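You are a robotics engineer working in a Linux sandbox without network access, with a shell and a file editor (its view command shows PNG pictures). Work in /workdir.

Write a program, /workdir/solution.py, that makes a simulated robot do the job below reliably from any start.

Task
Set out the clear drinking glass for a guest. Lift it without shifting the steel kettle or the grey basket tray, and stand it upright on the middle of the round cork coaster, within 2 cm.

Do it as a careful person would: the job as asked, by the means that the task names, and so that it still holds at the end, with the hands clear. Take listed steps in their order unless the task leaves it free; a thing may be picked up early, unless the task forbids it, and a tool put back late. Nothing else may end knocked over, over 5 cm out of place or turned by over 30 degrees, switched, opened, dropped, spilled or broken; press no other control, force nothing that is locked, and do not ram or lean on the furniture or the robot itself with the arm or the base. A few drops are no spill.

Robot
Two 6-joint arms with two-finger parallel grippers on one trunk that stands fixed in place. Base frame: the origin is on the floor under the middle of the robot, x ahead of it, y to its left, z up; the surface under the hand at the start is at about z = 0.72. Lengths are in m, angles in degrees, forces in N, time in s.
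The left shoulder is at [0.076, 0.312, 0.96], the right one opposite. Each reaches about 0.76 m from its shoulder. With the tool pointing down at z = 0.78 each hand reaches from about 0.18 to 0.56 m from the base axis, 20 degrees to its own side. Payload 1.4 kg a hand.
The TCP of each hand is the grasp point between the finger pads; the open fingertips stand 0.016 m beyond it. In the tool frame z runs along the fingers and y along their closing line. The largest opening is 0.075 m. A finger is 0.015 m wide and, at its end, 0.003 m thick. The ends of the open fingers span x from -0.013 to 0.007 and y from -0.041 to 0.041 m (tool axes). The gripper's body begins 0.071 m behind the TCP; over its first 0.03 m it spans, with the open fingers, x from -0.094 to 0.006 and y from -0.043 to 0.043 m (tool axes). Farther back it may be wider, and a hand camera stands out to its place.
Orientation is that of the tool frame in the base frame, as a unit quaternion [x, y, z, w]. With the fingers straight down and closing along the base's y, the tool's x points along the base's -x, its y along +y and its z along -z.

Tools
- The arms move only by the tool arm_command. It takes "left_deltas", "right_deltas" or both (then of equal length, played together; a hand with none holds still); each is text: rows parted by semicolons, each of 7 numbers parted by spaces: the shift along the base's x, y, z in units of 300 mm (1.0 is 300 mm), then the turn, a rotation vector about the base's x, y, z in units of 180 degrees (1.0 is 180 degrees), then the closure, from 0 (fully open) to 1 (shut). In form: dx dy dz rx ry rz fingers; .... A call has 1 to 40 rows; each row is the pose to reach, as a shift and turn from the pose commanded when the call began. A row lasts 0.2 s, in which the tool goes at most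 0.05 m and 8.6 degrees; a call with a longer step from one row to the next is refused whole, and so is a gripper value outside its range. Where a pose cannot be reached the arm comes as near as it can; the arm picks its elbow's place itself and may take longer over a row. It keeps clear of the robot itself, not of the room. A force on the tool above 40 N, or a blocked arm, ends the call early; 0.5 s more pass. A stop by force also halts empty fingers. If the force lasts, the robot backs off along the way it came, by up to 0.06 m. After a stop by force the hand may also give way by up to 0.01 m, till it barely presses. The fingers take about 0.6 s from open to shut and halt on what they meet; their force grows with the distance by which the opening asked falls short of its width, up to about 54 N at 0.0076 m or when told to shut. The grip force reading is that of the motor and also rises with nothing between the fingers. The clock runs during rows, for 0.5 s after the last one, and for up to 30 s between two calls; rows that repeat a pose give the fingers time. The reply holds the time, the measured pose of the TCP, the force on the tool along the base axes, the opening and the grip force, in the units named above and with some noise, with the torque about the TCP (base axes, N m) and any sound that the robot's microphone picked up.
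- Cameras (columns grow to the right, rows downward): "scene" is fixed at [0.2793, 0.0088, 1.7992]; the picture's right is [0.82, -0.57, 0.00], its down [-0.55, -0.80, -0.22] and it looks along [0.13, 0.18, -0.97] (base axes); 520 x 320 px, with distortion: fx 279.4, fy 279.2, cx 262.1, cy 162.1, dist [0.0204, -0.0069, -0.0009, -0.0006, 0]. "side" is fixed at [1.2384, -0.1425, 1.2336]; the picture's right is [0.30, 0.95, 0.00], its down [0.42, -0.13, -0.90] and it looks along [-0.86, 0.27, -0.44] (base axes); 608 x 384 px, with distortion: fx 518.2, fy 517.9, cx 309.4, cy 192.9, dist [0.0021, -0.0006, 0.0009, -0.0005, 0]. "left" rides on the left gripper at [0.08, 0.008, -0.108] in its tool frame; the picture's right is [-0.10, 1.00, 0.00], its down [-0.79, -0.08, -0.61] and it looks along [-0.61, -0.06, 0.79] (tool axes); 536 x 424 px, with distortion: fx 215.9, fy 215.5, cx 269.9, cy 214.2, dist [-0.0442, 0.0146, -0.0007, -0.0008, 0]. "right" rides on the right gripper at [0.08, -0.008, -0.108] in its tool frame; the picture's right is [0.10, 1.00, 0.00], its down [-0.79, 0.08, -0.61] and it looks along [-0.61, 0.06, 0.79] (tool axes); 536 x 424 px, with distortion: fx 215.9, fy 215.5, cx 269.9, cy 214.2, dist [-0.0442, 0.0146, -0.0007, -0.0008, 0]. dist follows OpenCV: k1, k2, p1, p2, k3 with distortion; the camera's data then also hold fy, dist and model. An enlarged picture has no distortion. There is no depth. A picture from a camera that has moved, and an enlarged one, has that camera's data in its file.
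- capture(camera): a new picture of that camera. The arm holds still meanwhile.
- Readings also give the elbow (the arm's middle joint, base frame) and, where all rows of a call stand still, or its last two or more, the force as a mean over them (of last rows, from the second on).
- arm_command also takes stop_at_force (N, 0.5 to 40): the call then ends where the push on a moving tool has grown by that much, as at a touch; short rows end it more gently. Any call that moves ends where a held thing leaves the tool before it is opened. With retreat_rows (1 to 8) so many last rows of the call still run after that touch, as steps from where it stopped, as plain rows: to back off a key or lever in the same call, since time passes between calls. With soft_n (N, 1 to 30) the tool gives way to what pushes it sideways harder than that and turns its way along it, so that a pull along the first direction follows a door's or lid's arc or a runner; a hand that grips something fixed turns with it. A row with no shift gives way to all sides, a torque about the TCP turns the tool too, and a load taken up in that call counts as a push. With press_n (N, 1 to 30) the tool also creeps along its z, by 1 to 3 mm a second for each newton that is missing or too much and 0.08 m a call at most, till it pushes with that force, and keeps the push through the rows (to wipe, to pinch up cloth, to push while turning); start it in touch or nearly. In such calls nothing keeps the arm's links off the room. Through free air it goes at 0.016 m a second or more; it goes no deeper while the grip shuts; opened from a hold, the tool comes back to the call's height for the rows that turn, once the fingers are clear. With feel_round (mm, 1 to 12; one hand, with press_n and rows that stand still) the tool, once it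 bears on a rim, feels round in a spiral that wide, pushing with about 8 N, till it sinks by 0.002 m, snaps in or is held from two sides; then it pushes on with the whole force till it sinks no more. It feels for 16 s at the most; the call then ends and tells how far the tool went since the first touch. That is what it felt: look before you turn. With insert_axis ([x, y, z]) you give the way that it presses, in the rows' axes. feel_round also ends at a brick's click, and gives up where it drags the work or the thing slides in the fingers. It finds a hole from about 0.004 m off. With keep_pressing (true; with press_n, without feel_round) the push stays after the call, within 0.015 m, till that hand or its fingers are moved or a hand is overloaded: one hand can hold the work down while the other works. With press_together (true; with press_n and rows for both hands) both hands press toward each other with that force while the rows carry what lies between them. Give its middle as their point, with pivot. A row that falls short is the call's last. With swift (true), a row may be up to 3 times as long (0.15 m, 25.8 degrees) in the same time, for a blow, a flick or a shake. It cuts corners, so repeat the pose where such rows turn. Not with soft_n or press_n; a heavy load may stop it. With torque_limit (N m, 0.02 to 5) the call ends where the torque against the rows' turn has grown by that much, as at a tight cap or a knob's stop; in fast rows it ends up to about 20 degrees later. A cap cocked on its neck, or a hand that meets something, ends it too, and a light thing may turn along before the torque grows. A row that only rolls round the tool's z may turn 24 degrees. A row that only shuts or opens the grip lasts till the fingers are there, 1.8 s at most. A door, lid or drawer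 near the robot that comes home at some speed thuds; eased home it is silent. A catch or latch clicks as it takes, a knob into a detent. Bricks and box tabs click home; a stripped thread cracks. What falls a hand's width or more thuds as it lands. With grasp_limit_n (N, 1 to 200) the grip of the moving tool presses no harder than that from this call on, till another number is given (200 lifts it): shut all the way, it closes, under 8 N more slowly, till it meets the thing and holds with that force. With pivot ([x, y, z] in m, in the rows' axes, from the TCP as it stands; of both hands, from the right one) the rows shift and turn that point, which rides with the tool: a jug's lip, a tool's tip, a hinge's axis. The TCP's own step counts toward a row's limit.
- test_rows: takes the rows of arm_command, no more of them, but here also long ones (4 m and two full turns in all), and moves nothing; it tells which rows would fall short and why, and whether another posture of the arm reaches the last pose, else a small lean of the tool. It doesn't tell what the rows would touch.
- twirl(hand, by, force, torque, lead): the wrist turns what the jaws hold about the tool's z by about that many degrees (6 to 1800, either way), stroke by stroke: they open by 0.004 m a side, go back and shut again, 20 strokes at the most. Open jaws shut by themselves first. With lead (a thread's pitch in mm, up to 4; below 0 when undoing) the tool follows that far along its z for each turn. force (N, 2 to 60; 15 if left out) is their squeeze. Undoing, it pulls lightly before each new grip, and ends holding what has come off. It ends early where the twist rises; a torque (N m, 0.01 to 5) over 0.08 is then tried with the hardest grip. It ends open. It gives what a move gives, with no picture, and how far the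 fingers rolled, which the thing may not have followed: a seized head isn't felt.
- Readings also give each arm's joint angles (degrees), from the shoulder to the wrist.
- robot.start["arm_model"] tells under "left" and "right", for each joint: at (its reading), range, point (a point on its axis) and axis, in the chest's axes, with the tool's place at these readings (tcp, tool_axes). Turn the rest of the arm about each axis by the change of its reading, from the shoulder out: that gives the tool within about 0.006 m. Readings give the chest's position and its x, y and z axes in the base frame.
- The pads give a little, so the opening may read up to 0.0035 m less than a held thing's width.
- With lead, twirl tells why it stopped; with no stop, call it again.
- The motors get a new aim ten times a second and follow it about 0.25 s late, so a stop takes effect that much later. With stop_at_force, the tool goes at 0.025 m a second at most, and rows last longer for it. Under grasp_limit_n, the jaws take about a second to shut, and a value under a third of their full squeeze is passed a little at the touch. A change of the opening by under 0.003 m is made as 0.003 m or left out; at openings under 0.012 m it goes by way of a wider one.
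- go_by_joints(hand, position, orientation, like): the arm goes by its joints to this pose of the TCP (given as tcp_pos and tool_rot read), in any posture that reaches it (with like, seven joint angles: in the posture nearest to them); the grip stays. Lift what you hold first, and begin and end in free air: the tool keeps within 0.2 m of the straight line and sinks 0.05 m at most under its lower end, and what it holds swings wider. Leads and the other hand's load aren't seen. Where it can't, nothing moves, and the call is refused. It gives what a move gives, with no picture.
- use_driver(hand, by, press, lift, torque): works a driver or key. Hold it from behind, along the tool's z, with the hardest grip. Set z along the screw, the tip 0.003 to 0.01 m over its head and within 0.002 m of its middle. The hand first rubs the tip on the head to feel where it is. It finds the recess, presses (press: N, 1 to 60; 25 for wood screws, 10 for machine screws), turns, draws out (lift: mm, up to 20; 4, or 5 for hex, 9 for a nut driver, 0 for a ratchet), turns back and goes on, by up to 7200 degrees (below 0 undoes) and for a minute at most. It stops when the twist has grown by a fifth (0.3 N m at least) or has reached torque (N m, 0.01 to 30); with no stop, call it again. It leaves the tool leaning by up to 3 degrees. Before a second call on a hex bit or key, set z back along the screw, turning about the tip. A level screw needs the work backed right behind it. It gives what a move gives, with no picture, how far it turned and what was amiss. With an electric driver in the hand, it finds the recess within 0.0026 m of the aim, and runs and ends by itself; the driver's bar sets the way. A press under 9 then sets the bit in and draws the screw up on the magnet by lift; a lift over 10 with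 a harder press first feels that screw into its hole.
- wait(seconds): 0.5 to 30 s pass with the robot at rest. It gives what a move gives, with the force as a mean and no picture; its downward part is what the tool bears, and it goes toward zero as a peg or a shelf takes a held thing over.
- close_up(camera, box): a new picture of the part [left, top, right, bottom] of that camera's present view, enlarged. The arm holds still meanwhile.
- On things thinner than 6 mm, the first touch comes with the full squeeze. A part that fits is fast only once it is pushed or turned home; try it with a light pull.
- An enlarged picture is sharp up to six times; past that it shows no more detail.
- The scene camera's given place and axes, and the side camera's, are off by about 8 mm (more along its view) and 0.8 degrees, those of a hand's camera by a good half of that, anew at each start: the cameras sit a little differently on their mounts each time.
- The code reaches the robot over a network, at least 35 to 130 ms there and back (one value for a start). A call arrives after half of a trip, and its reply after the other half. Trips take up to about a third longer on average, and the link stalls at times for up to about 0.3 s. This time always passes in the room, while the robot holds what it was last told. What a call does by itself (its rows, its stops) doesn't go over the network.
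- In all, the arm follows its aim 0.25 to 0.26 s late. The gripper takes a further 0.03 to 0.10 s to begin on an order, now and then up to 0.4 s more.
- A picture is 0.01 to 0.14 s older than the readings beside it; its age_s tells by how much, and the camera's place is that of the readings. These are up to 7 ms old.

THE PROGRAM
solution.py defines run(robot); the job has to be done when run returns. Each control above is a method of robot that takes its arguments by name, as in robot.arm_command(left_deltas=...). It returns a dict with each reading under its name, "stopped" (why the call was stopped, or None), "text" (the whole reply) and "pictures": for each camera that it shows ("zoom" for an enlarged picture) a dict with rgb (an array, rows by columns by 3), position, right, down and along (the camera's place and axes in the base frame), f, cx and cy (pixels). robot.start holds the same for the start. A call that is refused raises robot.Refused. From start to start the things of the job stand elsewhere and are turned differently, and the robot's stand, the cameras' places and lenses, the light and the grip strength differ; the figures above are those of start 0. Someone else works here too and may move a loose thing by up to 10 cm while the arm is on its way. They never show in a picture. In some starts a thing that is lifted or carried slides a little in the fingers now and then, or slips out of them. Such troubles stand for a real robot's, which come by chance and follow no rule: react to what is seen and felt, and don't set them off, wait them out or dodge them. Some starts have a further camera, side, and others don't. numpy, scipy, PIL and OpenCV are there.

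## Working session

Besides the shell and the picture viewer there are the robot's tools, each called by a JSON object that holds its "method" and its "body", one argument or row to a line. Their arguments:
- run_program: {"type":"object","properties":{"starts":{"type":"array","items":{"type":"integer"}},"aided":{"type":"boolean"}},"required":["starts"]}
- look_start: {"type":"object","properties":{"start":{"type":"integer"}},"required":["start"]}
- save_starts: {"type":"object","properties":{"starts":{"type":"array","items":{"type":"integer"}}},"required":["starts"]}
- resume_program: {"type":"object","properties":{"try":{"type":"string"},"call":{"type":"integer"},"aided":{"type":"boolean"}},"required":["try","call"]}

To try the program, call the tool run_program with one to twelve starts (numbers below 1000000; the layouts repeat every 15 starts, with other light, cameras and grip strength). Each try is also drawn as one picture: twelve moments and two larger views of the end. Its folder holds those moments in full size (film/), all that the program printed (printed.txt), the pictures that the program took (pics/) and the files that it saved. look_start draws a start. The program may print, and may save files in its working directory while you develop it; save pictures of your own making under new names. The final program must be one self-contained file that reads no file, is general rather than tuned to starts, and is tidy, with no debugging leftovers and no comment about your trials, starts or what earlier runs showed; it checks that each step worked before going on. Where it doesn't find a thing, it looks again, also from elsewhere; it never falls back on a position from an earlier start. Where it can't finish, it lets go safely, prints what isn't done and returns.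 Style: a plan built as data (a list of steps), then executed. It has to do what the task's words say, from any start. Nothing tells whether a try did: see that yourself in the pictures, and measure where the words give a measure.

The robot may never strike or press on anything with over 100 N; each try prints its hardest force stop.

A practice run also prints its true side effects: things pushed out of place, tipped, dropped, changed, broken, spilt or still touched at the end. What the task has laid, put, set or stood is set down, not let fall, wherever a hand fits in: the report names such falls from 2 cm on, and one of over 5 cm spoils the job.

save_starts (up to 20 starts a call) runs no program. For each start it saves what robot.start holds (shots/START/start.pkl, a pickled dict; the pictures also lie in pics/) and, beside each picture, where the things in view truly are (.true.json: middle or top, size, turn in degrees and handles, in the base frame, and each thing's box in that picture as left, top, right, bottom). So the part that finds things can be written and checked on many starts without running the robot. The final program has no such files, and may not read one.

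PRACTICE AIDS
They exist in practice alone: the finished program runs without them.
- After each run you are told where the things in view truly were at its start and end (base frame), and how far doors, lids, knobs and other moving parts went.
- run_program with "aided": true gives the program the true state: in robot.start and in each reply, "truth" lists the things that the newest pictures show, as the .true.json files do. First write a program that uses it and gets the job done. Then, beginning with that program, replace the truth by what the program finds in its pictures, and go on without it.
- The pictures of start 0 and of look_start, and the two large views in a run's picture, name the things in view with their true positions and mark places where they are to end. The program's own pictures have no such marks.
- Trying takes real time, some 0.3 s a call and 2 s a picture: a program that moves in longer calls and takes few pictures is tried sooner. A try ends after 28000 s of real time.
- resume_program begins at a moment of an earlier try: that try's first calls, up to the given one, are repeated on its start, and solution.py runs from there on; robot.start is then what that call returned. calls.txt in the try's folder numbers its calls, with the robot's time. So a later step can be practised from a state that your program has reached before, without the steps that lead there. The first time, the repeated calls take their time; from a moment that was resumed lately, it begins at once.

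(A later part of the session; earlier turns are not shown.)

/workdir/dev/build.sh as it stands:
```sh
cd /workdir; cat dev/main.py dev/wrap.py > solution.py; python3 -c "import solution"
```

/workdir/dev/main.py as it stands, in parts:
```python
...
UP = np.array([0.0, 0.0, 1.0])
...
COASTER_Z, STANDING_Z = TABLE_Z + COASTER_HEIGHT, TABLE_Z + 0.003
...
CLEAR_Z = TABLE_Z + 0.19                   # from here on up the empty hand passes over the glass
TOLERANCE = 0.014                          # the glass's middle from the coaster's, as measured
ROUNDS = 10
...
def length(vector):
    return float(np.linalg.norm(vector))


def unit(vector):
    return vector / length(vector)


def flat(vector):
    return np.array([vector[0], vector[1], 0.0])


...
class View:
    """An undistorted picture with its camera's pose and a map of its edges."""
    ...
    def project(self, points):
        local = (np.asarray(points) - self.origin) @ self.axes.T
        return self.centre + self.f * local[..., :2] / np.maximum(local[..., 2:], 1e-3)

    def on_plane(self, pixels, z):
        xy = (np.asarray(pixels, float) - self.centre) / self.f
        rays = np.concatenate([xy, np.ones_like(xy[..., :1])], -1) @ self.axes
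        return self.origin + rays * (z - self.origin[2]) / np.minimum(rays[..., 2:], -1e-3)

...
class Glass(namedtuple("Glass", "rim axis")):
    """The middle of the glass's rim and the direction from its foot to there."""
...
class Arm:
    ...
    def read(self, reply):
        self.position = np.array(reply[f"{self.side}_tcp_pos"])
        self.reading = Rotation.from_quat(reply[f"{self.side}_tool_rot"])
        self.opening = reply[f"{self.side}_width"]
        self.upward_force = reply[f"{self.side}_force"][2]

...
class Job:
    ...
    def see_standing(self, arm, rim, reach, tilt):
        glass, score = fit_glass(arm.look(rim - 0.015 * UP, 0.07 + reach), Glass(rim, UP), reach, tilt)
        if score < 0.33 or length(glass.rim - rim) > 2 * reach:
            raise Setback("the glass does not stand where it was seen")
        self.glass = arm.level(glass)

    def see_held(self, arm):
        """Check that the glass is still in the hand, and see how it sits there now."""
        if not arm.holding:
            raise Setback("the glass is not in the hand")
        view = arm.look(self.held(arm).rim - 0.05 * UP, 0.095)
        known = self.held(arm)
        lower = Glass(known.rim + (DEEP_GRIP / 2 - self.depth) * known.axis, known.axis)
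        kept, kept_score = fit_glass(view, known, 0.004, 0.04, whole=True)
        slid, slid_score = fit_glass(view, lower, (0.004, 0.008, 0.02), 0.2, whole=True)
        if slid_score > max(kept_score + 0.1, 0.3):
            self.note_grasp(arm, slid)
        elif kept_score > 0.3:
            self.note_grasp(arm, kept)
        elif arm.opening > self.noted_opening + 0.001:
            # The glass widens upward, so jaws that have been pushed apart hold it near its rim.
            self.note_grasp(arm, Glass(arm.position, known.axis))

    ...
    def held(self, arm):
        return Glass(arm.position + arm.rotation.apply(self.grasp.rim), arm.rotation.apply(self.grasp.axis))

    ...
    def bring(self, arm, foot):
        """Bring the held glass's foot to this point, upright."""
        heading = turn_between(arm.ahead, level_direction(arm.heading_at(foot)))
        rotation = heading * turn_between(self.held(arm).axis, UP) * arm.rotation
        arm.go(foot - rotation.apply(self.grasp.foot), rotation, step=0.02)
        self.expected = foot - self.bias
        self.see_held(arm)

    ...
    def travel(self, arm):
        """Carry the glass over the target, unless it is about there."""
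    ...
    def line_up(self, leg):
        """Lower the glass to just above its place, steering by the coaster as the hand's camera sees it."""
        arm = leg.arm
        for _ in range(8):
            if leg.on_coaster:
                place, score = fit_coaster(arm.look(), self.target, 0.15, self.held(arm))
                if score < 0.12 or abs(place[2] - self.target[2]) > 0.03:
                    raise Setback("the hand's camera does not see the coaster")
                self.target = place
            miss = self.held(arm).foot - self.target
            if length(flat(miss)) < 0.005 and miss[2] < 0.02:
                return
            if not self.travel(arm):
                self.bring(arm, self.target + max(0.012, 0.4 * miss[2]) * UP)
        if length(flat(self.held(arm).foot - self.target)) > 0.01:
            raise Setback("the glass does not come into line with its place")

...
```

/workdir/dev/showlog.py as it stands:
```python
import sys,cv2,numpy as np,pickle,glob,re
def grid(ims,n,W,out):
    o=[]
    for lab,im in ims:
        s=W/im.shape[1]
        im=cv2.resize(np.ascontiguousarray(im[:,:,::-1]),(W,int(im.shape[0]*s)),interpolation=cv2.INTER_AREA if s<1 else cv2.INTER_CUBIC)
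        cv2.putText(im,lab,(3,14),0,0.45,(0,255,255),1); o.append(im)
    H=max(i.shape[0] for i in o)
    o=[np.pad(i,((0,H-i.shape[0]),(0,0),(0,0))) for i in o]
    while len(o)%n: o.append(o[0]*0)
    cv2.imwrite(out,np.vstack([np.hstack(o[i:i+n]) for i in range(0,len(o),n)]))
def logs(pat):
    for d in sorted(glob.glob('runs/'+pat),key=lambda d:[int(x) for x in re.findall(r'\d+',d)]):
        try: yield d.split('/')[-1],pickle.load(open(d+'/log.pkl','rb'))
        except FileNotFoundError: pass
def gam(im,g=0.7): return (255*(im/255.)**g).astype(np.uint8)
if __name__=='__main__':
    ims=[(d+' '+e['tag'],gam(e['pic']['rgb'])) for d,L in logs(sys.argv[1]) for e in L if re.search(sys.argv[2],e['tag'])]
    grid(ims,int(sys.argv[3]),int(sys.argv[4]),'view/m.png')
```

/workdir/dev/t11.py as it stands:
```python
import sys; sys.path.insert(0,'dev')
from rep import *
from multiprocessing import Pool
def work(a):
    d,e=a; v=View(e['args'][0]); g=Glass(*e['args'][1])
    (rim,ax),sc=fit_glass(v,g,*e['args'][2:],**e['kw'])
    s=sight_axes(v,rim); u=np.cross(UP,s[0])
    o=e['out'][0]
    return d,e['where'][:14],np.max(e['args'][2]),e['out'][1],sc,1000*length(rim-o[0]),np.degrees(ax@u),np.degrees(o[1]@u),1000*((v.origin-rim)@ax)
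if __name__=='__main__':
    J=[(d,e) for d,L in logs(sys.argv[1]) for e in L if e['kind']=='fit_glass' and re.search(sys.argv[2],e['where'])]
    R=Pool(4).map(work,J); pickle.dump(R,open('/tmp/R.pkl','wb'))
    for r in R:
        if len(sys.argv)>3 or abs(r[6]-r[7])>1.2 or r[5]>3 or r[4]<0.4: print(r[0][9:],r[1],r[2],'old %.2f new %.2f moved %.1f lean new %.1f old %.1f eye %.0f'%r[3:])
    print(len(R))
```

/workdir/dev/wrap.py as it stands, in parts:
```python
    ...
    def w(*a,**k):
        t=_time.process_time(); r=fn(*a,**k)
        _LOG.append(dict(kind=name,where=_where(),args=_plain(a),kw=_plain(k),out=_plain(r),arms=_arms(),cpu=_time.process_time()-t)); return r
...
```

View /workdir/runs/013_start108/film.png

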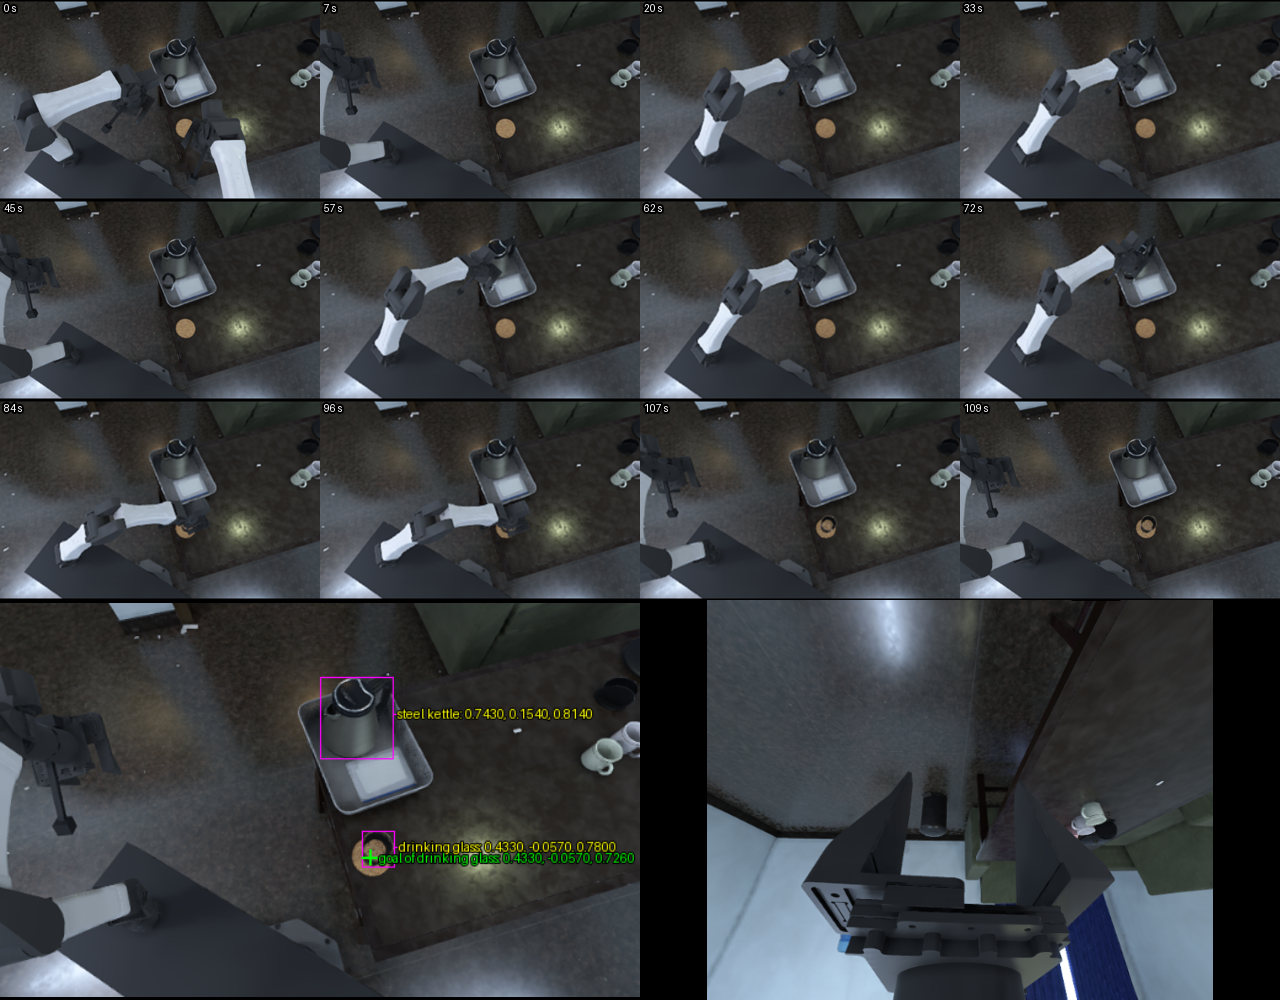

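```bash
cd /workdir; time python3 dev/t11.py '01[23]*' 'see_held' | tail -30; python3 - <<'E'
import pickle,numpy as np
R=pickle.load(open('/tmp/R.pkl','rb'))
T,W=R[::2],R[1::2]
m=sorted(((w[4]-t[4],t[0],t[1],round(w[6]-t[6],1)) for t,w in zip(T,W)),reverse=True)[:10]
for x in m: print(x)
print(np.percentile([t[4] for t in T],[0,1,5,50]))
E
```

```text
1 set_down/see_h 0.02 old 0.41 new 0.44 moved 3.3 lean new -0.0 old -0.4 eye 19
9 rise_in_place/ 0.02 old 0.56 new 0.57 moved 3.7 lean new 0.5 old 0.1 eye -3
12 grip/see_held 0.02 old 0.39 new 0.45 moved 12.0 lean new 0.0 old 8.4 eye 13
13 grip/see_held 0.004 old 0.47 new 0.48 moved 3.4 lean new 0.1 old -0.3 eye 26
13 grip/see_held 0.02 old 0.46 new 0.48 moved 3.5 lean new 0.0 old -0.3 eye 26
100 lift/see_held 0.02 old 0.53 new 0.56 moved 6.8 lean new 1.0 old 6.1 eye 8
100 rise_in_place/ 0.02 old 0.59 new 0.56 moved 6.1 lean new 4.2 old -0.2 eye -2
101 grip/see_held 0.02 old 0.52 new 0.52 moved 12.0 lean new -0.6 old -0.6 eye -1
101 carry/travel/b 0.02 old 0.54 new 0.54 moved 6.9 lean new 2.8 old -0.7 eye -7
101 line_up/bring/ 0.02 old 0.56 new 0.56 moved 5.0 lean new 2.6 old -0.1 eye -5
101 line_up/bring/ 0.004 old 0.53 new 0.51 moved 5.5 lean new 0.3 old 1.4 eye 0
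101 line_up/bring/ 0.02 old 0.53 new 0.55 moved 3.5 lean new 3.1 old 1.3 eye -5
106 carry/travel/b 0.02 old 0.53 new 0.55 moved 5.3 lean new 6.0 old 2.1 eye -1
106 line_up/bring/ 0.02 old 0.54 new 0.54 moved 10.3 lean new 5.5 old 0.3 eye -0
108 lift/see_held 0.004 old 0.15 new 0.15 moved 0.7 lean new 1.0 old 0.9 eye 23
109 rise_in_place/ 0.02 old 0.39 new 0.47 moved 11.1 lean new 0.4 old 9.9 eye 16
390
(np.float64(0.38670320398519265), '013_start108', 'lift/see_held', np.float64(-2.5))
(np.float64(0.11052390723377808), '012_start9', 'grip/see_held', np.float64(4.8))
(np.float64(0.08055119577541175), '013_start106', 'grip/see_held', np.float64(7.5))
(np.float64(0.07939216621405287), '012_start6', 'set_down/see_h', np.float64(0.3))
(np.float64(0.042295094052227034), '013_start101', 'carry/travel/b', np.float64(4.1))
(np.float64(0.03834693052120253), '013_start106', 'set_down/see_h', np.float64(4.3))
(np.float64(0.03523585078005159), '013_start104', 'grip/see_held', np.float64(0.1))
(np.float64(0.032251616750857526), '013_start101', 'line_up/bring/', np.float64(2.8))
(np.float64(0.03089375675111039), '012_start13', 'lift/see_held', np.float64(0.0))
(np.float64(0.029525540286752083), '013_start106', 'grip/see_held', np.float64(5.3))
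[0.14691519 0.42141469 0.46011171 0.56467639]
real	2m20.781s
user	4m15.634s
sys	0m19.862s
```

```bash
cd /workdir; cat > dev/fin.py <<'E'
import sys; sys.path.insert(0,'dev')
from rep import *
for d,L in logs(sys.argv[1]):
    idx=[i for i,e in enumerate(L) if e['kind']=='fit_coaster' and 'line_up' in e['where']]
    if not idx: continue
    e=L[idx[-1]]; c=e['out'][0]; g=Glass(*e['args'][3]); v=e['args'][0]
    h=min(e['arms'],key=lambda h:length(e['arms'][h]['p']-v['position'])); a=e['arms'][h]
    R=Rotation.from_quat(a['read'])*Rotation.from_rotvec(a['slack']); u=unit(np.cross(R.apply([0,1,0]),UP)); B=np.array([u,np.cross(UP,u),UP])
    f=lambda x:str(np.round(B@x*1000).astype(int)).ljust(14)
    s=f"{d[9:]} {h[0]} n{len(idx)} c{e['out'][1]:.2f} lined{f(g.foot-c)} lean{np.degrees(B@g.axis)[0]:4.1f} "
    for x in L[idx[-1]:]:
        if x['kind']=='fit_glass' and x['args'][2]==0.004 and 'set_down' in x['where']: q=Glass(*x['out'][0]); s+=f"down{f(q.foot-c)} lean{np.degrees(B@q.axis)[0]:4.1f} "
        if x['kind']=='fit_glass' and 'let_go' in x['where']: q=Glass(*x['out'][0]); s+=f"free{f(q.foot-c)} lean{np.degrees(B@q.axis)[0]:4.1f} "
    r=[x for x in L if x['kind']=='fit_rim'][-1]['out'][0]; x=[x for x in L if x['kind']=='fit_coaster'][-1]; V=View(x['args'][0]); k=V.on_plane(V.project(x['out'][0]),COASTER_Z)
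    print(s,'scene',f(flat(r-k)))
E
python3 dev/fin.py '01[23]*'
```

```text
1 r n3 c0.42 lined[-1 -1 11]     lean 0.4 down[ 2 -1 -2]     lean-0.0 free[ 3  0 -2]     lean 0.2  scene [-2 -2  0]    
6 r n3 c0.33 lined[ 0  0 16]     lean 0.3 down[3 1 1]        lean 2.5 free[4 2 0]        lean-0.4  scene [1 0 0]       
9 r n3 c0.50 lined[-1 -1 13]     lean-0.1 down[ 1 -1 -1]     lean-0.4 free[2 0 0]        lean 0.3  scene [ 0 -3  0]    
10 l n3 c0.34 lined[-1  1 17]     lean 0.5 down[ 5  0 -1]     lean-0.7 free[ 7  0 -1]     lean-0.6  scene [ 2 -2  0]    
12 l n3 c0.36 lined[ 1 -1 18]     lean-0.4 down[ 5 -2  2]     lean-0.2 free[ 6 -2  2]     lean 1.6  scene [ 6 -1  0]    
13 l n3 c0.52 lined[-2 -3 16]     lean 0.4 down[ 2 -3  2]     lean-0.2 free[ 3 -3  3]     lean-0.3  scene [-1  1  0]    
100 l n3 c0.30 lined[ 2 -3 15]     lean-0.0 down[ 7 -3  5]     lean-1.1 free[ 8 -4  5]     lean-0.7  scene [11 -2  0]    
101 l n4 c0.37 lined[ 1 -4 11]     lean-0.9 down[ 9 -4  6]     lean-2.3 free[11 -5  6]     lean-2.4  scene [ 9 -3  0]    
102 l n4 c0.33 lined[ 2 -1 16]     lean-0.5 down[ 5 -2 -3]     lean-1.0 free[ 5 -1 -3]     lean-0.1  scene [ 3 -2  0]    
103 l n4 c0.46 lined[ 1  0 12]     lean-0.1 down[3 0 4]        lean-0.4 free[ 4 -1  5]     lean-0.6  scene [ 2 -1  0]    
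104 r n3 c0.26 lined[ 2 -1 14]     lean-0.3 down[ 7 -1  5]     lean-0.4 free[ 9 -1  5]     lean-0.9  scene [8 0 0]       
105 l n3 c0.32 lined[ 0 -3 18]     lean-0.1 down[ 3 -2 -1]     lean-0.7 free[ 3 -2  0]     lean-0.2  scene [ 2 -2  0]    
106 r n3 c0.39 lined[-2 -1 12]     lean 0.5 down[ 5 -1  2]     lean-0.6 free[5 0 2]        lean 0.1  scene [ 6 -5  0]    
107 r n3 c0.54 lined[-2 -1 11]     lean 0.1 down[ 0 -1 -1]     lean 0.1 free[ 1  1 -1]     lean 0.9  scene [-1 -3  0]    
108 l n4 c0.45 lined[-2 -1 11]     lean 0.2 down[ 3 -2  0]     lean-0.1 free[ 4 -1  1]     lean-0.3  scene [1 0 0]       
109 l n3 c0.54 lined[-4 -1 18]     lean 1.0 down[ 5 -1  1]     lean-0.1 free[6 0 1]        lean-0.2  scene [ 5 -1  0]    
110 r n2 c0.40 lined[-1  0 20]     lean-0.0 down[ 4 -1  1]     lean-0.7 free[9 1 1]        lean 0.0  scene [ 4 -3  0]    
111 r n4 c0.38 lined[ 1 -2 11]     lean-0.2 down[ 4  0 -1]     lean 0.7 free[ 6  1 -2]     lean-0.5  scene [ 1 -1  0]    
```

```bash
cd /workdir; python3 - <<'E'
s=open('dev/main.py').read()
def rep(a,b):
    global s
    assert s.count(a)==1,a
    s=s.replace(a,b)
rep('max(kept_score + 0.1, 0.3)','max(kept_score + 0.15, 0.3)')
rep('''            miss = self.held(arm).foot - self.target
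            if length(flat(miss)) < 0.005 and miss[2] < 0.02:
                return
            if not self.travel(arm):
                self.bring(arm, self.target + max(0.012, 0.4 * miss[2]) * UP)
        if length(flat(self.held(arm).foot - self.target)) > 0.01:
''','''            aim = self.target - CREEP * arm.ahead
            miss = self.held(arm).foot - aim
            if length(flat(miss)) < (0.005 if leg.on_coaster else 0.013) and miss[2] < 0.02:
                return
            if not self.travel(arm):
                self.bring(arm, aim + max(0.012, 0.4 * miss[2]) * UP)
        if length(flat(self.held(arm).foot - self.target)) > TOLERANCE:
''')
rep('''TOLERANCE = 0.014 ''','''CREEP = 0.004                              # how far the soft arm stretches as the table takes over its load
TOLERANCE = 0.014 ''')
rep('''        if score < 0.33 or length''','''        if score < (0.33 if reach > 0.01 else 0.27) or length''')
open('dev/main.py','w').write(s)
E
sh dev/build.sh
```

```text
(no output)
```

{"method": "run_program", "body": {
  "starts": [112,113,114,116,121,122,125,127,129,134,136,137]
}}

```text
start 112: the program ran to its end; ended at 193 s after 142 calls; force stops 0; side effects: none; picture: runs/014_start112/film.png
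truly, at the start (base frame, m): drinking glass middle [0.624, 0.086, 0.777], turned -35.0 degrees; coaster top [0.581, -0.25, 0.726], turned 166.0 degrees; steel kettle middle [0.779, 0.118, 0.814], turned -28.0 degrees; coaster middle [0.581, -0.25, 0.723], turned 166.0 degrees; left zip lip middle [0.604, -0.019, 0.726], turned -41.0 degrees; middle zip lip middle [0.649, -0.058, 0.726], turned -41.0 degrees
truly, at the end (base frame, m): drinking glass middle [0.577, -0.249, 0.78], turned -80.0 degrees; coaster top [0.583, -0.25, 0.726], turned 166.0 degrees; steel kettle middle [0.779, 0.118, 0.814], turned -28.0 degrees
truly, parts that move: kettle lid turns from 0 (shut) to 82 (open) degrees: -0 at the start, -0 to -0 on the way, -0 at the end; kettle switch turns from 0 (shut) to 14 (open) degrees: 0 at the start, 0 to 0 on the way, 0 at the end
Could not keep a firm hold: the glass has slid down in the fingers.
Done: the glass stands on the coaster, about 6 mm from its middle.

start 113: the program ran to its end; ended at 78 s after 55 calls; force stops 0; side effects: none; picture: runs/014_start113/film.png
truly, at the start (base frame, m): drinking glass middle [0.553, 0.086, 0.777], turned -35.0 degrees; coaster top [0.342, -0.23, 0.726], turned -150.0 degrees; steel kettle middle [0.708, 0.118, 0.814], turned -28.0 degrees; coaster middle [0.342, -0.23, 0.723], turned -150.0 degrees; left zip lip middle [0.533, -0.019, 0.726], turned -41.0 degrees; middle zip lip middle [0.578, -0.058, 0.726], turned -41.0 degrees
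truly, at the end (base frame, m): drinking glass middle [0.341, -0.227, 0.78], turned -62.0 degrees; coaster top [0.342, -0.231, 0.726], turned -150.0 degrees; steel kettle middle [0.708, 0.118, 0.814], turned -28.0 degrees; coaster middle [0.342, -0.231, 0.723], turned -150.0 degrees
truly, parts that move: kettle lid turns from 0 (shut) to 82 (open) degrees: -0 at the start, -0 to -0 on the way, -0 at the end; kettle switch turns from 0 (shut) to 14 (open) degrees: 0 at the start, 0 to 0 on the way, 0 at the end
Done: the glass stands on the coaster, about 5 mm from its middle.

start 114: the program ran to its end; ended at 133 s after 96 calls; force stops 0; side effects: none; picture: runs/014_start114/film.png
truly, at the start (base frame, m): drinking glass middle [0.589, 0.121, 0.777], turned -35.0 degrees; coaster top [0.424, -0.231, 0.726], turned -127.0 degrees; steel kettle middle [0.743, 0.154, 0.814], turned -28.0 degrees; coaster middle [0.424, -0.231, 0.723], turned -127.0 degrees; left zip lip middle [0.569, 0.017, 0.726], turned -41.0 degrees; middle zip lip middle [0.613, -0.022, 0.726], turned -41.0 degrees; clear zip bag middle [0.655, 0.025, 0.729]; paper napkin middle [0.653, 0.022, 0.725], its own corners [[0.584, 0.028, 0.724], [0.678, -0.043, 0.725], [0.722, 0.016, 0.725], [0.628, 0.087, 0.725]], 100% lying open
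truly, at the end (base frame, m): drinking glass middle [0.424, -0.234, 0.78], turned -76.0 degrees; coaster top [0.426, -0.231, 0.726], turned -127.0 degrees; steel kettle middle [0.743, 0.154, 0.814], turned -28.0 degrees; coaster middle [0.426, -0.231, 0.723], turned -127.0 degrees
truly, parts that move: kettle lid turns from 0 (shut) to 82 (open) degrees: -0 at the start, -0 to -0 on the way, -0 at the end; kettle switch turns from 0 (shut) to 14 (open) degrees: 0 at the start, 0 to 0 on the way, 0 at the end
Done: the glass stands on the coaster, about 4 mm from its middle.

start 116: the program ran to its end; ended at 80 s after 55 calls; force stops 0; side effects: none; picture: runs/014_start116/film.png
truly, at the start (base frame, m): drinking glass middle [0.589, 0.122, 0.777], turned -35.0 degrees; coaster top [0.449, -0.17, 0.726], turned 117.0 degrees; steel kettle middle [0.743, 0.154, 0.814], turned -28.0 degrees; coaster middle [0.449, -0.17, 0.723], turned 117.0 degrees; left zip lip middle [0.569, 0.017, 0.726], turned -41.0 degrees; middle zip lip middle [0.614, -0.022, 0.726], turned -41.0 degrees; kettle lid middle [0.726, 0.163, 0.899], turned to -0.0 degrees (shut 0.0, open 82.0); clear zip bag middle [0.655, 0.025, 0.729]; paper napkin middle [0.653, 0.022, 0.725], its own corners [[0.584, 0.028, 0.724], [0.678, -0.043, 0.725], [0.722, 0.016, 0.725], [0.628, 0.087, 0.725]], 100% lying open; grey basket tray middle [0.684, 0.103, 0.754], turned -40.0 degrees
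truly, at the end (base frame, m): drinking glass middle [0.451, -0.173, 0.78], turned -67.0 degrees; coaster top [0.45, -0.171, 0.726], turned 117.0 degrees; steel kettle middle [0.743, 0.154, 0.814], turned -28.0 degrees
truly, parts that move: kettle lid turns from 0 (shut) to 82 (open) degrees: -0 at the start, -0 to -0 on the way, -0 at the end; kettle switch turns from 0 (shut) to 14 (open) degrees: 0 at the start, 0 to 0 on the way, 0 at the end
Done: the glass stands on the coaster, about 5 mm from its middle.

start 121: the program ran to its end; ended at 155 s after 112 calls; force stops 0; side effects: none; picture: runs/014_start121/film.png
truly, at the start (base frame, m): drinking glass middle [0.624, 0.086, 0.777], turned -35.0 degrees; coaster top [0.617, -0.234, 0.726], turned 101.0 degrees; steel kettle middle [0.779, 0.118, 0.814], turned -28.0 degrees; coaster middle [0.617, -0.234, 0.723], turned 101.0 degrees; middle zip lip middle [0.649, -0.058, 0.726], turned -41.0 degrees
truly, at the end (base frame, m): drinking glass middle [0.608, -0.235, 0.78], turned -71.0 degrees; coaster top [0.618, -0.234, 0.726], turned 101.0 degrees; steel kettle middle [0.779, 0.118, 0.814], turned -28.0 degrees
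truly, parts that move: kettle lid turns from 0 (shut) to 82 (open) degrees: -0 at the start, -0 to -0 on the way, -0 at the end; kettle switch turns from 0 (shut) to 14 (open) degrees: 0 at the start, 0 to 0 on the way, 0 at the end
Could not approach the glass: the glass does not stand where it was seen.
Could not line the glass up: the right arm cannot reach the pose.
Could not carry the glass: the right arm cannot reach the pose.
Could not carry the glass: the right arm cannot reach the pose.
Done: the glass stands on the coaster, about 12 mm from its middle.

start 122: the program ran to its end; ended at 132 s after 97 calls; force stops 0; side effects: none; picture: runs/014_start122/film.png
truly, at the start (base frame, m): drinking glass middle [0.589, 0.121, 0.777], turned -35.0 degrees; coaster top [0.486, -0.192, 0.726], turned 16.0 degrees; steel kettle middle [0.743, 0.154, 0.814], turned -28.0 degrees; coaster middle [0.486, -0.192, 0.723], turned 16.0 degrees; left zip lip middle [0.569, 0.017, 0.726], turned -41.0 degrees; middle zip lip middle [0.613, -0.022, 0.726], turned -41.0 degrees; clear zip bag middle [0.655, 0.025, 0.729]; paper napkin middle [0.653, 0.022, 0.725], its own corners [[0.584, 0.028, 0.724], [0.678, -0.043, 0.725], [0.722, 0.016, 0.725], [0.628, 0.087, 0.725]], 100% lying open; paper napkin middle [0.663, 0.025, 0.724], its own corners [[0.595, 0.041, 0.724], [0.678, -0.043, 0.724], [0.731, 0.01, 0.724], [0.647, 0.093, 0.724]], 100% lying open
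truly, at the end (base frame, m): drinking glass middle [0.49, -0.198, 0.78], turned -69.0 degrees; coaster top [0.487, -0.192, 0.726], turned 16.0 degrees; steel kettle middle [0.743, 0.154, 0.814], turned -28.0 degrees
truly, parts that move: kettle lid turns from 0 (shut) to 82 (open) degrees: -0 at the start, -0 to -0 on the way, -0 at the end; kettle switch turns from 0 (shut) to 14 (open) degrees: 0 at the start, 0 to 0 on the way, 0 at the end
Done: the glass stands on the coaster, about 9 mm from its middle.

start 125: the program ran to its end; ended at 137 s after 97 calls; force stops 0; side effects: none; picture: runs/014_start125/film.png
truly, at the start (base frame, m): drinking glass middle [0.589, 0.121, 0.777], turned -35.0 degrees; coaster top [0.548, -0.275, 0.726], turned -131.0 degrees; steel kettle middle [0.743, 0.154, 0.814], turned -28.0 degrees; coaster middle [0.548, -0.275, 0.723], turned -131.0 degrees; left zip lip middle [0.569, 0.017, 0.726], turned -41.0 degrees; middle zip lip middle [0.613, -0.022, 0.726], turned -41.0 degrees; right zip lip middle [0.658, -0.061, 0.726], turned -41.0 degrees
truly, at the end (base frame, m): drinking glass middle [0.544, -0.278, 0.78], turned -83.0 degrees; coaster top [0.55, -0.275, 0.726], turned -131.0 degrees; steel kettle middle [0.743, 0.154, 0.814], turned -28.0 degrees
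truly, parts that move: kettle lid turns from 0 (shut) to 82 (open) degrees: -0 at the start, -0 to -0 on the way, -0 at the end; kettle switch turns from 0 (shut) to 14 (open) degrees: 0 at the start, 0 to 0 on the way, 0 at the end
Done: the glass stands on the coaster, about 7 mm from its middle.

start 127: the program ran to its end; ended at 137 s after 103 calls; force stops 0; side effects: none; picture: runs/014_start127/film.png
truly, at the start (base frame, m): drinking glass middle [0.624, 0.086, 0.777], turned -35.0 degrees; coaster top [0.581, -0.25, 0.726], turned 166.0 degrees; steel kettle middle [0.779, 0.118, 0.814], turned -28.0 degrees; coaster middle [0.581, -0.25, 0.723], turned 166.0 degrees; left zip lip middle [0.604, -0.019, 0.726], turned -41.0 degrees; middle zip lip middle [0.649, -0.058, 0.726], turned -41.0 degrees; right zip lip middle [0.694, -0.096, 0.726], turned -41.0 degrees; clear zip bag middle [0.69, -0.01, 0.729]; paper napkin middle [0.688, -0.014, 0.725], its own corners [[0.619, -0.008, 0.724], [0.713, -0.079, 0.725], [0.758, -0.02, 0.725], [0.664, 0.051, 0.725]], 100% lying open; paper napkin middle [0.698, -0.01, 0.724], its own corners [[0.63, 0.005, 0.724], [0.714, -0.078, 0.724], [0.766, -0.026, 0.724], [0.683, 0.058, 0.724]], 100% lying open
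truly, at the end (base frame, m): drinking glass middle [0.578, -0.253, 0.78], turned -74.0 degrees; coaster top [0.583, -0.25, 0.726], turned 166.0 degrees; steel kettle middle [0.779, 0.118, 0.814], turned -28.0 degrees
truly, parts that move: kettle lid turns from 0 (shut) to 82 (open) degrees: -0 at the start, -0 to -0 on the way, -0 at the end; kettle switch turns from 0 (shut) to 14 (open) degrees: 0 at the start, 0 to 0 on the way, 0 at the end
Done: the glass stands on the coaster, about 7 mm from its middle.

start 129: the program ran to its end; ended at 131 s after 97 calls; force stops 0; side effects: none; picture: runs/014_start129/film.png
truly, at the start (base frame, m): drinking glass middle [0.589, 0.121, 0.777], turned -35.0 degrees; coaster top [0.424, -0.231, 0.726], turned -127.0 degrees; steel kettle middle [0.743, 0.154, 0.814], turned -28.0 degrees; coaster middle [0.424, -0.231, 0.723], turned -127.0 degrees; middle zip lip middle [0.613, -0.022, 0.726], turned -41.0 degrees; clear zip bag middle [0.655, 0.025, 0.729]; paper napkin middle [0.653, 0.022, 0.725], its own corners [[0.584, 0.028, 0.724], [0.678, -0.043, 0.725], [0.722, 0.016, 0.725], [0.628, 0.087, 0.725]], 100% lying open; paper napkin middle [0.663, 0.025, 0.724], its own corners [[0.595, 0.041, 0.724], [0.678, -0.043, 0.724], [0.731, 0.01, 0.724], [0.647, 0.093, 0.724]], 100% lying open
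truly, at the end (base frame, m): drinking glass middle [0.426, -0.232, 0.78], turned -77.0 degrees; coaster top [0.426, -0.231, 0.726], turned -127.0 degrees; steel kettle middle [0.743, 0.154, 0.814], turned -28.0 degrees; coaster middle [0.426, -0.231, 0.723], turned -127.0 degrees
truly, parts that move: kettle lid turns from 0 (shut) to 82 (open) degrees: -0 at the start, -0 to -0 on the way, -0 at the end; kettle switch turns from 0 (shut) to 14 (open) degrees: 0 at the start, 0 to 0 on the way, 0 at the end
Done: the glass stands on the coaster, about 2 mm from its middle.

start 134: the program ran to its end; ended at 141 s after 100 calls; force stops 0; side effects: none; picture: runs/014_start134/film.png
truly, at the start (base frame, m): drinking glass middle [0.589, 0.121, 0.777], turned -35.0 degrees; coaster top [0.556, -0.204, 0.726], turned -124.0 degrees; steel kettle middle [0.743, 0.154, 0.814], turned -28.0 degrees; coaster middle [0.556, -0.204, 0.723], turned -124.0 degrees; left zip lip middle [0.569, 0.017, 0.726], turned -41.0 degrees; middle zip lip middle [0.613, -0.022, 0.726], turned -41.0 degrees; right zip lip middle [0.658, -0.061, 0.726], turned -41.0 degrees; clear zip bag middle [0.655, 0.025, 0.729]; paper napkin middle [0.653, 0.022, 0.725], its own corners [[0.584, 0.028, 0.724], [0.678, -0.043, 0.725], [0.722, 0.016, 0.725], [0.628, 0.087, 0.725]], 100% lying open; paper napkin middle [0.653, 0.026, 0.724], its own corners [[0.584, 0.034, 0.724], [0.675, -0.04, 0.724], [0.722, 0.018, 0.724], [0.63, 0.092, 0.724]], 100% lying open; paper napkin middle [0.663, 0.025, 0.724], its own corners [[0.595, 0.041, 0.724], [0.678, -0.043, 0.724], [0.731, 0.01, 0.724], [0.647, 0.093, 0.724]], 100% lying open; grey basket tray middle [0.684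, 0.103, 0.754], turned -41.0 degrees
truly, at the end (base frame, m): drinking glass middle [0.556, -0.207, 0.78], turned -87.0 degrees; coaster top [0.558, -0.204, 0.726], turned -124.0 degrees; steel kettle middle [0.743, 0.154, 0.814], turned -28.0 degrees
truly, parts that move: kettle lid turns from 0 (shut) to 82 (open) degrees: -0 at the start, -0 to -0 on the way, -0 at the end; kettle switch turns from 0 (shut) to 14 (open) degrees: 0 at the start, 0 to 0 on the way, 0 at the end
Done: the glass stands on the coaster, about 3 mm from its middle.

start 136: the program ran to its end; ended at 134 s after 94 calls; force stops 0; side effects: none; picture: runs/014_start136/film.png
truly, at the start (base frame, m): drinking glass middle [0.624, 0.086, 0.777], turned -35.0 degrees; coaster top [0.617, -0.234, 0.726], turned 101.0 degrees; steel kettle middle [0.779, 0.118, 0.814], turned -28.0 degrees; coaster middle [0.617, -0.234, 0.723], turned 101.0 degrees; left zip lip middle [0.604, -0.019, 0.726], turned -41.0 degrees; middle zip lip middle [0.649, -0.058, 0.726], turned -41.0 degrees; right zip lip middle [0.694, -0.096, 0.726], turned -41.0 degrees; clear zip bag middle [0.69, -0.01, 0.729]; paper napkin middle [0.688, -0.014, 0.725], its own corners [[0.619, -0.008, 0.724], [0.713, -0.079, 0.725], [0.758, -0.02, 0.725], [0.664, 0.051, 0.725]], 100% lying open; paper napkin middle [0.698, -0.01, 0.724], its own corners [[0.63, 0.005, 0.724], [0.714, -0.078, 0.724], [0.766, -0.026, 0.724], [0.683, 0.058, 0.724]], 100% lying open
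truly, at the end (base frame, m): drinking glass middle [0.619, -0.235, 0.78], turned -71.0 degrees; coaster top [0.617, -0.234, 0.726], turned 101.0 degrees; steel kettle middle [0.779, 0.118, 0.814], turned -28.0 degrees
truly, parts that move: kettle lid turns from 0 (shut) to 82 (open) degrees: -0 at the start, -0 to -0 on the way, -0 at the end; kettle switch turns from 0 (shut) to 14 (open) degrees: 0 at the start, 0 to 0 on the way, 0 at the end
Done: the glass stands on the coaster, about 3 mm from its middle.

start 137: the program ran to its end; ended at 90 s after 67 calls; force stops 0; side effects: none; picture: runs/014_start137/film.png
truly, at the start (base frame, m): drinking glass middle [0.589, 0.121, 0.777], turned -35.0 degrees; coaster top [0.486, -0.192, 0.726], turned 16.0 degrees; steel kettle middle [0.743, 0.154, 0.814], turned -28.0 degrees; coaster middle [0.486, -0.192, 0.723], turned 16.0 degrees; left zip lip middle [0.569, 0.017, 0.726], turned -41.0 degrees; kettle lid middle [0.726, 0.163, 0.899], turned to -0.0 degrees (shut 0.0, open 82.0); middle zip lip middle [0.613, -0.022, 0.726], turned -41.0 degrees; grey basket tray middle [0.684, 0.103, 0.754], turned -41.0 degrees; clear zip bag middle [0.655, 0.025, 0.729]; paper napkin middle [0.653, 0.022, 0.725], its own corners [[0.584, 0.028, 0.724], [0.678, -0.043, 0.725], [0.722, 0.016, 0.725], [0.628, 0.087, 0.725]], 100% lying open; paper napkin middle [0.663, 0.025, 0.724], its own corners [[0.595, 0.041, 0.724], [0.678, -0.043, 0.724], [0.731, 0.01, 0.724], [0.647, 0.093, 0.724]], 100% lying open
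truly, at the end (base frame, m): drinking glass middle [0.475, -0.063, 0.774], turned -58.0 degrees; coaster top [0.486, -0.192, 0.726], turned 16.0 degrees; steel kettle middle [0.743, 0.154, 0.814], turned -28.0 degrees; kettle lid middle [0.726, 0.163, 0.899], turned to -0.0 degrees (shut 0.0, open 82.0); left zip lip middle [0.569, 0.017, 0.726], turned -41.0 degrees
truly, parts that move: kettle lid turns from 0 (shut) to 82 (open) degrees: -0 at the start, -0 to -0 on the way, -0 at the end; kettle switch turns from 0 (shut) to 14 (open) degrees: 0 at the start, 0 to 0 on the way, 0 at the end
Could not survey the table: the left arm cannot reach the pose.
Not done: the glass is not seen standing on the coaster.
```

```bash
cd /workdir; python3 dev/rep.py '014_start137' '.' | tail -32 | cut -c1-175; python3 - <<'E'
import sys; sys.path.insert(0,'dev')
from rep import *
for d,L in logs('014_start1[23][17]'):
    for e in L:
        if e['kind']=='arm_command' and any('out of reach' in k for k in e['out']):
            print(d,e['n'],[(k,v) for k,v in e['out'].items() if 'reach' in k or 'joint' in k])
E
```

```text
38 line_up/bring l d[-0.2, -0.8, -29.7] r[0.6, 0.9, 0.1] -> [473.0, -72.3, 827.3] F[-0.3, 0.6, 0.3] w0.0673 g55.5 
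   fit_glass 0.62 rim[471.4, -71.5, 858.0] rel[-2.5, -0.7, 30.2] lean[-0.5, -0.2] slack[-0.2, 2.7, 0.1]
   fit_glass 0.61 rim[471.4, -71.5, 857.9] rel[-2.4, -0.7, 30.1] lean[-0.5, -0.1] slack[-0.2, 2.7, 0.1]
40 line_up/bring l d[0.2, 0.2, -13.5] r[0.2, 0.5, 0.2] -> [473.1, -72.5, 813.9] F[0.9, 0.8, 0.5] w0.0673 g56.4 
   fit_glass 0.61 rim[471.3, -72.0, 844.3] rel[-2.3, -0.7, 30.2] lean[-0.1, -0.2] slack[-0.2, 2.7, 0.1]
   fit_glass 0.59 rim[471.3, -72.0, 844.3] rel[-2.3, -0.7, 30.2] lean[-0.1, -0.2] slack[-0.2, 2.7, 0.1]
42 set_down l d[0.0, -0.0, -6.0] r[0.0, 0.0, 0.0] -> [474.1, -73.9, 809.2] F[0.0, -0.2, -0.5] w0.0673 g55.7 
43 set_down l d[0.0, -0.0, -6.0] r[0.0, 0.0, 0.0] -> [474.3, -74.3, 804.2] F[1.8, -1.1, 1.0] w0.0673 g55.8 
44 set_down l d[-0.0, 0.0, -6.0] r[0.0, 0.0, 0.0] -> [474.4, -74.4, 803.8] F[1.2, -0.6, 3.6] w0.0673 g55.8 
45 set_down l d[0.0, 0.0, -6.0] r[0.0, 0.0, 0.0] -> [474.9, -74.7, 803.5] F[0.2, -0.2, 4.6] w0.0673 g55.6 
   fit_glass 0.62 rim[473.4, -74.0, 834.1] rel[-2.5, -0.8, 30.2] lean[-0.2, -0.2] slack[-0.2, 2.7, 0.1]
   fit_glass 0.61 rim[473.5, -74.0, 834.0] rel[-2.4, -0.8, 30.1] lean[-0.2, -0.3] slack[-0.2, 2.7, 0.1]
47 let_go l d[0.0, -0.0, 0.0] r[0.0, 0.0, 0.0] -> [479.4, -78.6, 804.7] F[-0.6, 0.6, 3.1] w0.075 g0.1 
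   fit_glass 0.55 rim[475.2, -73.5, 834.3] rel[-7.3, 0.7, 29.2] lean[0.0, 1.0] slack[-0.2, 2.7, 0.1]
49 let_go l d[0.1, 0.2, 0.0] r[0.0, 0.0, 0.0] -> [479.3, -78.5, 804.4] F[-0.4, 0.6, 3.0] w0.075 g0.0 
50 let_go l d[-25.9, 23.5, 70.0] r[0.0, 0.0, 0.0] -> [452.3, -54.1, 856.2] F[4.4, -3.8, -1.2] w0.075 g0.0 
51 let_go l d[-25.9, 23.5, 70.0] r[0.0, 0.0, 0.0] -> [428.0, -32.3, 929.7] F[3.9, -3.1, -0.2] w0.075 g0.1 
52 survey/eyes l d[-191.0, 509.2, 90.3] r[-1.4, 13.4, 87.0] -> [236.8, 479.0, 1024.6] F[0.8, -0.5, -0.9] w0.075 g0.0 
   fit_tray 0.76 [674.3, 89.0, 789.0]
   fit_coaster 0.81 [481.0, -198.2, 748.1]
   fit_rim 0.42 [467.4, -72.2, 831.0]
   fit_rim 0.40 [720.6, 147.5, 831.0]
   fit_rim 0.45 [466.9, -72.3, 831.0]
57 survey/eyes l d[-91.1, 56.0, -4.6] r[-0.1, 0.5, 25.0] -> [143.7, 534.9, 1019.3] F[2.1, 1.8, 2.4] w0.075 g0.0 
58 survey/eyes r d[-92.9, -57.7, 1.1] r[-0.1, -0.3, -25.0] -> [144.8, -535.3, 1020.2] F[0.9, -4.2, 2.7] w0.075 g0.0 
   fit_rim 0.43 [467.9, -71.8, 831.0]
   fit_rim 0.42 [720.7, 147.6, 831.0]
   fit_rim 0.42 [468.0, -73.5, 831.0]
   fit_rim 0.42 [466.5, -47.2, 831.0]
   fit_rim 0.29 [783.3, -17.0, 831.0]
   fit_rim 0.40 [466.2, -46.8, 831.0]
67 survey/eyes l d[176.3, -384.8, 30.7] r[-7.8, 20.8, -98.6] -> [337.6, 198.8, 1044.1] F[-3.2, 1.8, -2.0] w0.075 g0.0 
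014_start121 99 [('left_joint angles', [-45.6, -17.2, 0.0, 110.9, 62.5, 89.9, 0.4]), ('right_joint angles', [6.6, 73.2, 0.0, 19.2, 67.0, 90.1, 0.0]), ('right hand out of reach, approached as far as the arm can', "row 2 (row 2: the arm can't take that pose from this posture; short by 0.004 m and 1.0 degrees)"), ("right joints allow a turn about the tool's z of", [20.0, -20.0])]
014_start121 100 [('left_joint angles', [-45.6, -17.2, 0.0, 110.9, 62.5, 89.9, 0.4]), ('right_joint angles', [6.6, 73.2, 0.0, 18.5, 67.6, 90.1, 0.1]), ('right hand out of reach, approached as far as the arm can', "row 1 (row 1: the arm can't take that pose from this posture; short by 0.007 m and 0.0 degrees)"), ("right joints allow a turn about the tool's z of", [20.0, -20.0])]
014_start121 101 [('left_joint angles', [-45.6, -17.2, 0.0, 110.9, 62.5, 89.9, 0.4]), ('right_joint angles', [6.6, 73.1, 0.0, 18.9, 67.5, 90.1, 0.1]), ('right hand out of reach, approached as far as the arm can', "row 1 (row 1: the arm can't take that pose from this posture; short by 0.007 m and 0.0 degrees)"), ("right joints allow a turn about the tool's z of", [20.0, -20.0])]
014_start137 67 [('left_joint angles', [20.3, 12.5, 0.0, 75.2, 87.6, 90.8, 1.3]), ('left hand out of reach, approached as far as the arm can', 'row 18 (row 18: joint 4 at its end (1 is at the shoulder); short by 0.021 m and 4.0 degrees)'), ('right_joint angles', [-70.4, -13.1, 0.0, 106.9, 66.0, 89.7, -0.5]), ("left joints allow a turn about the tool's z of", [120.0, -120.0])]
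```

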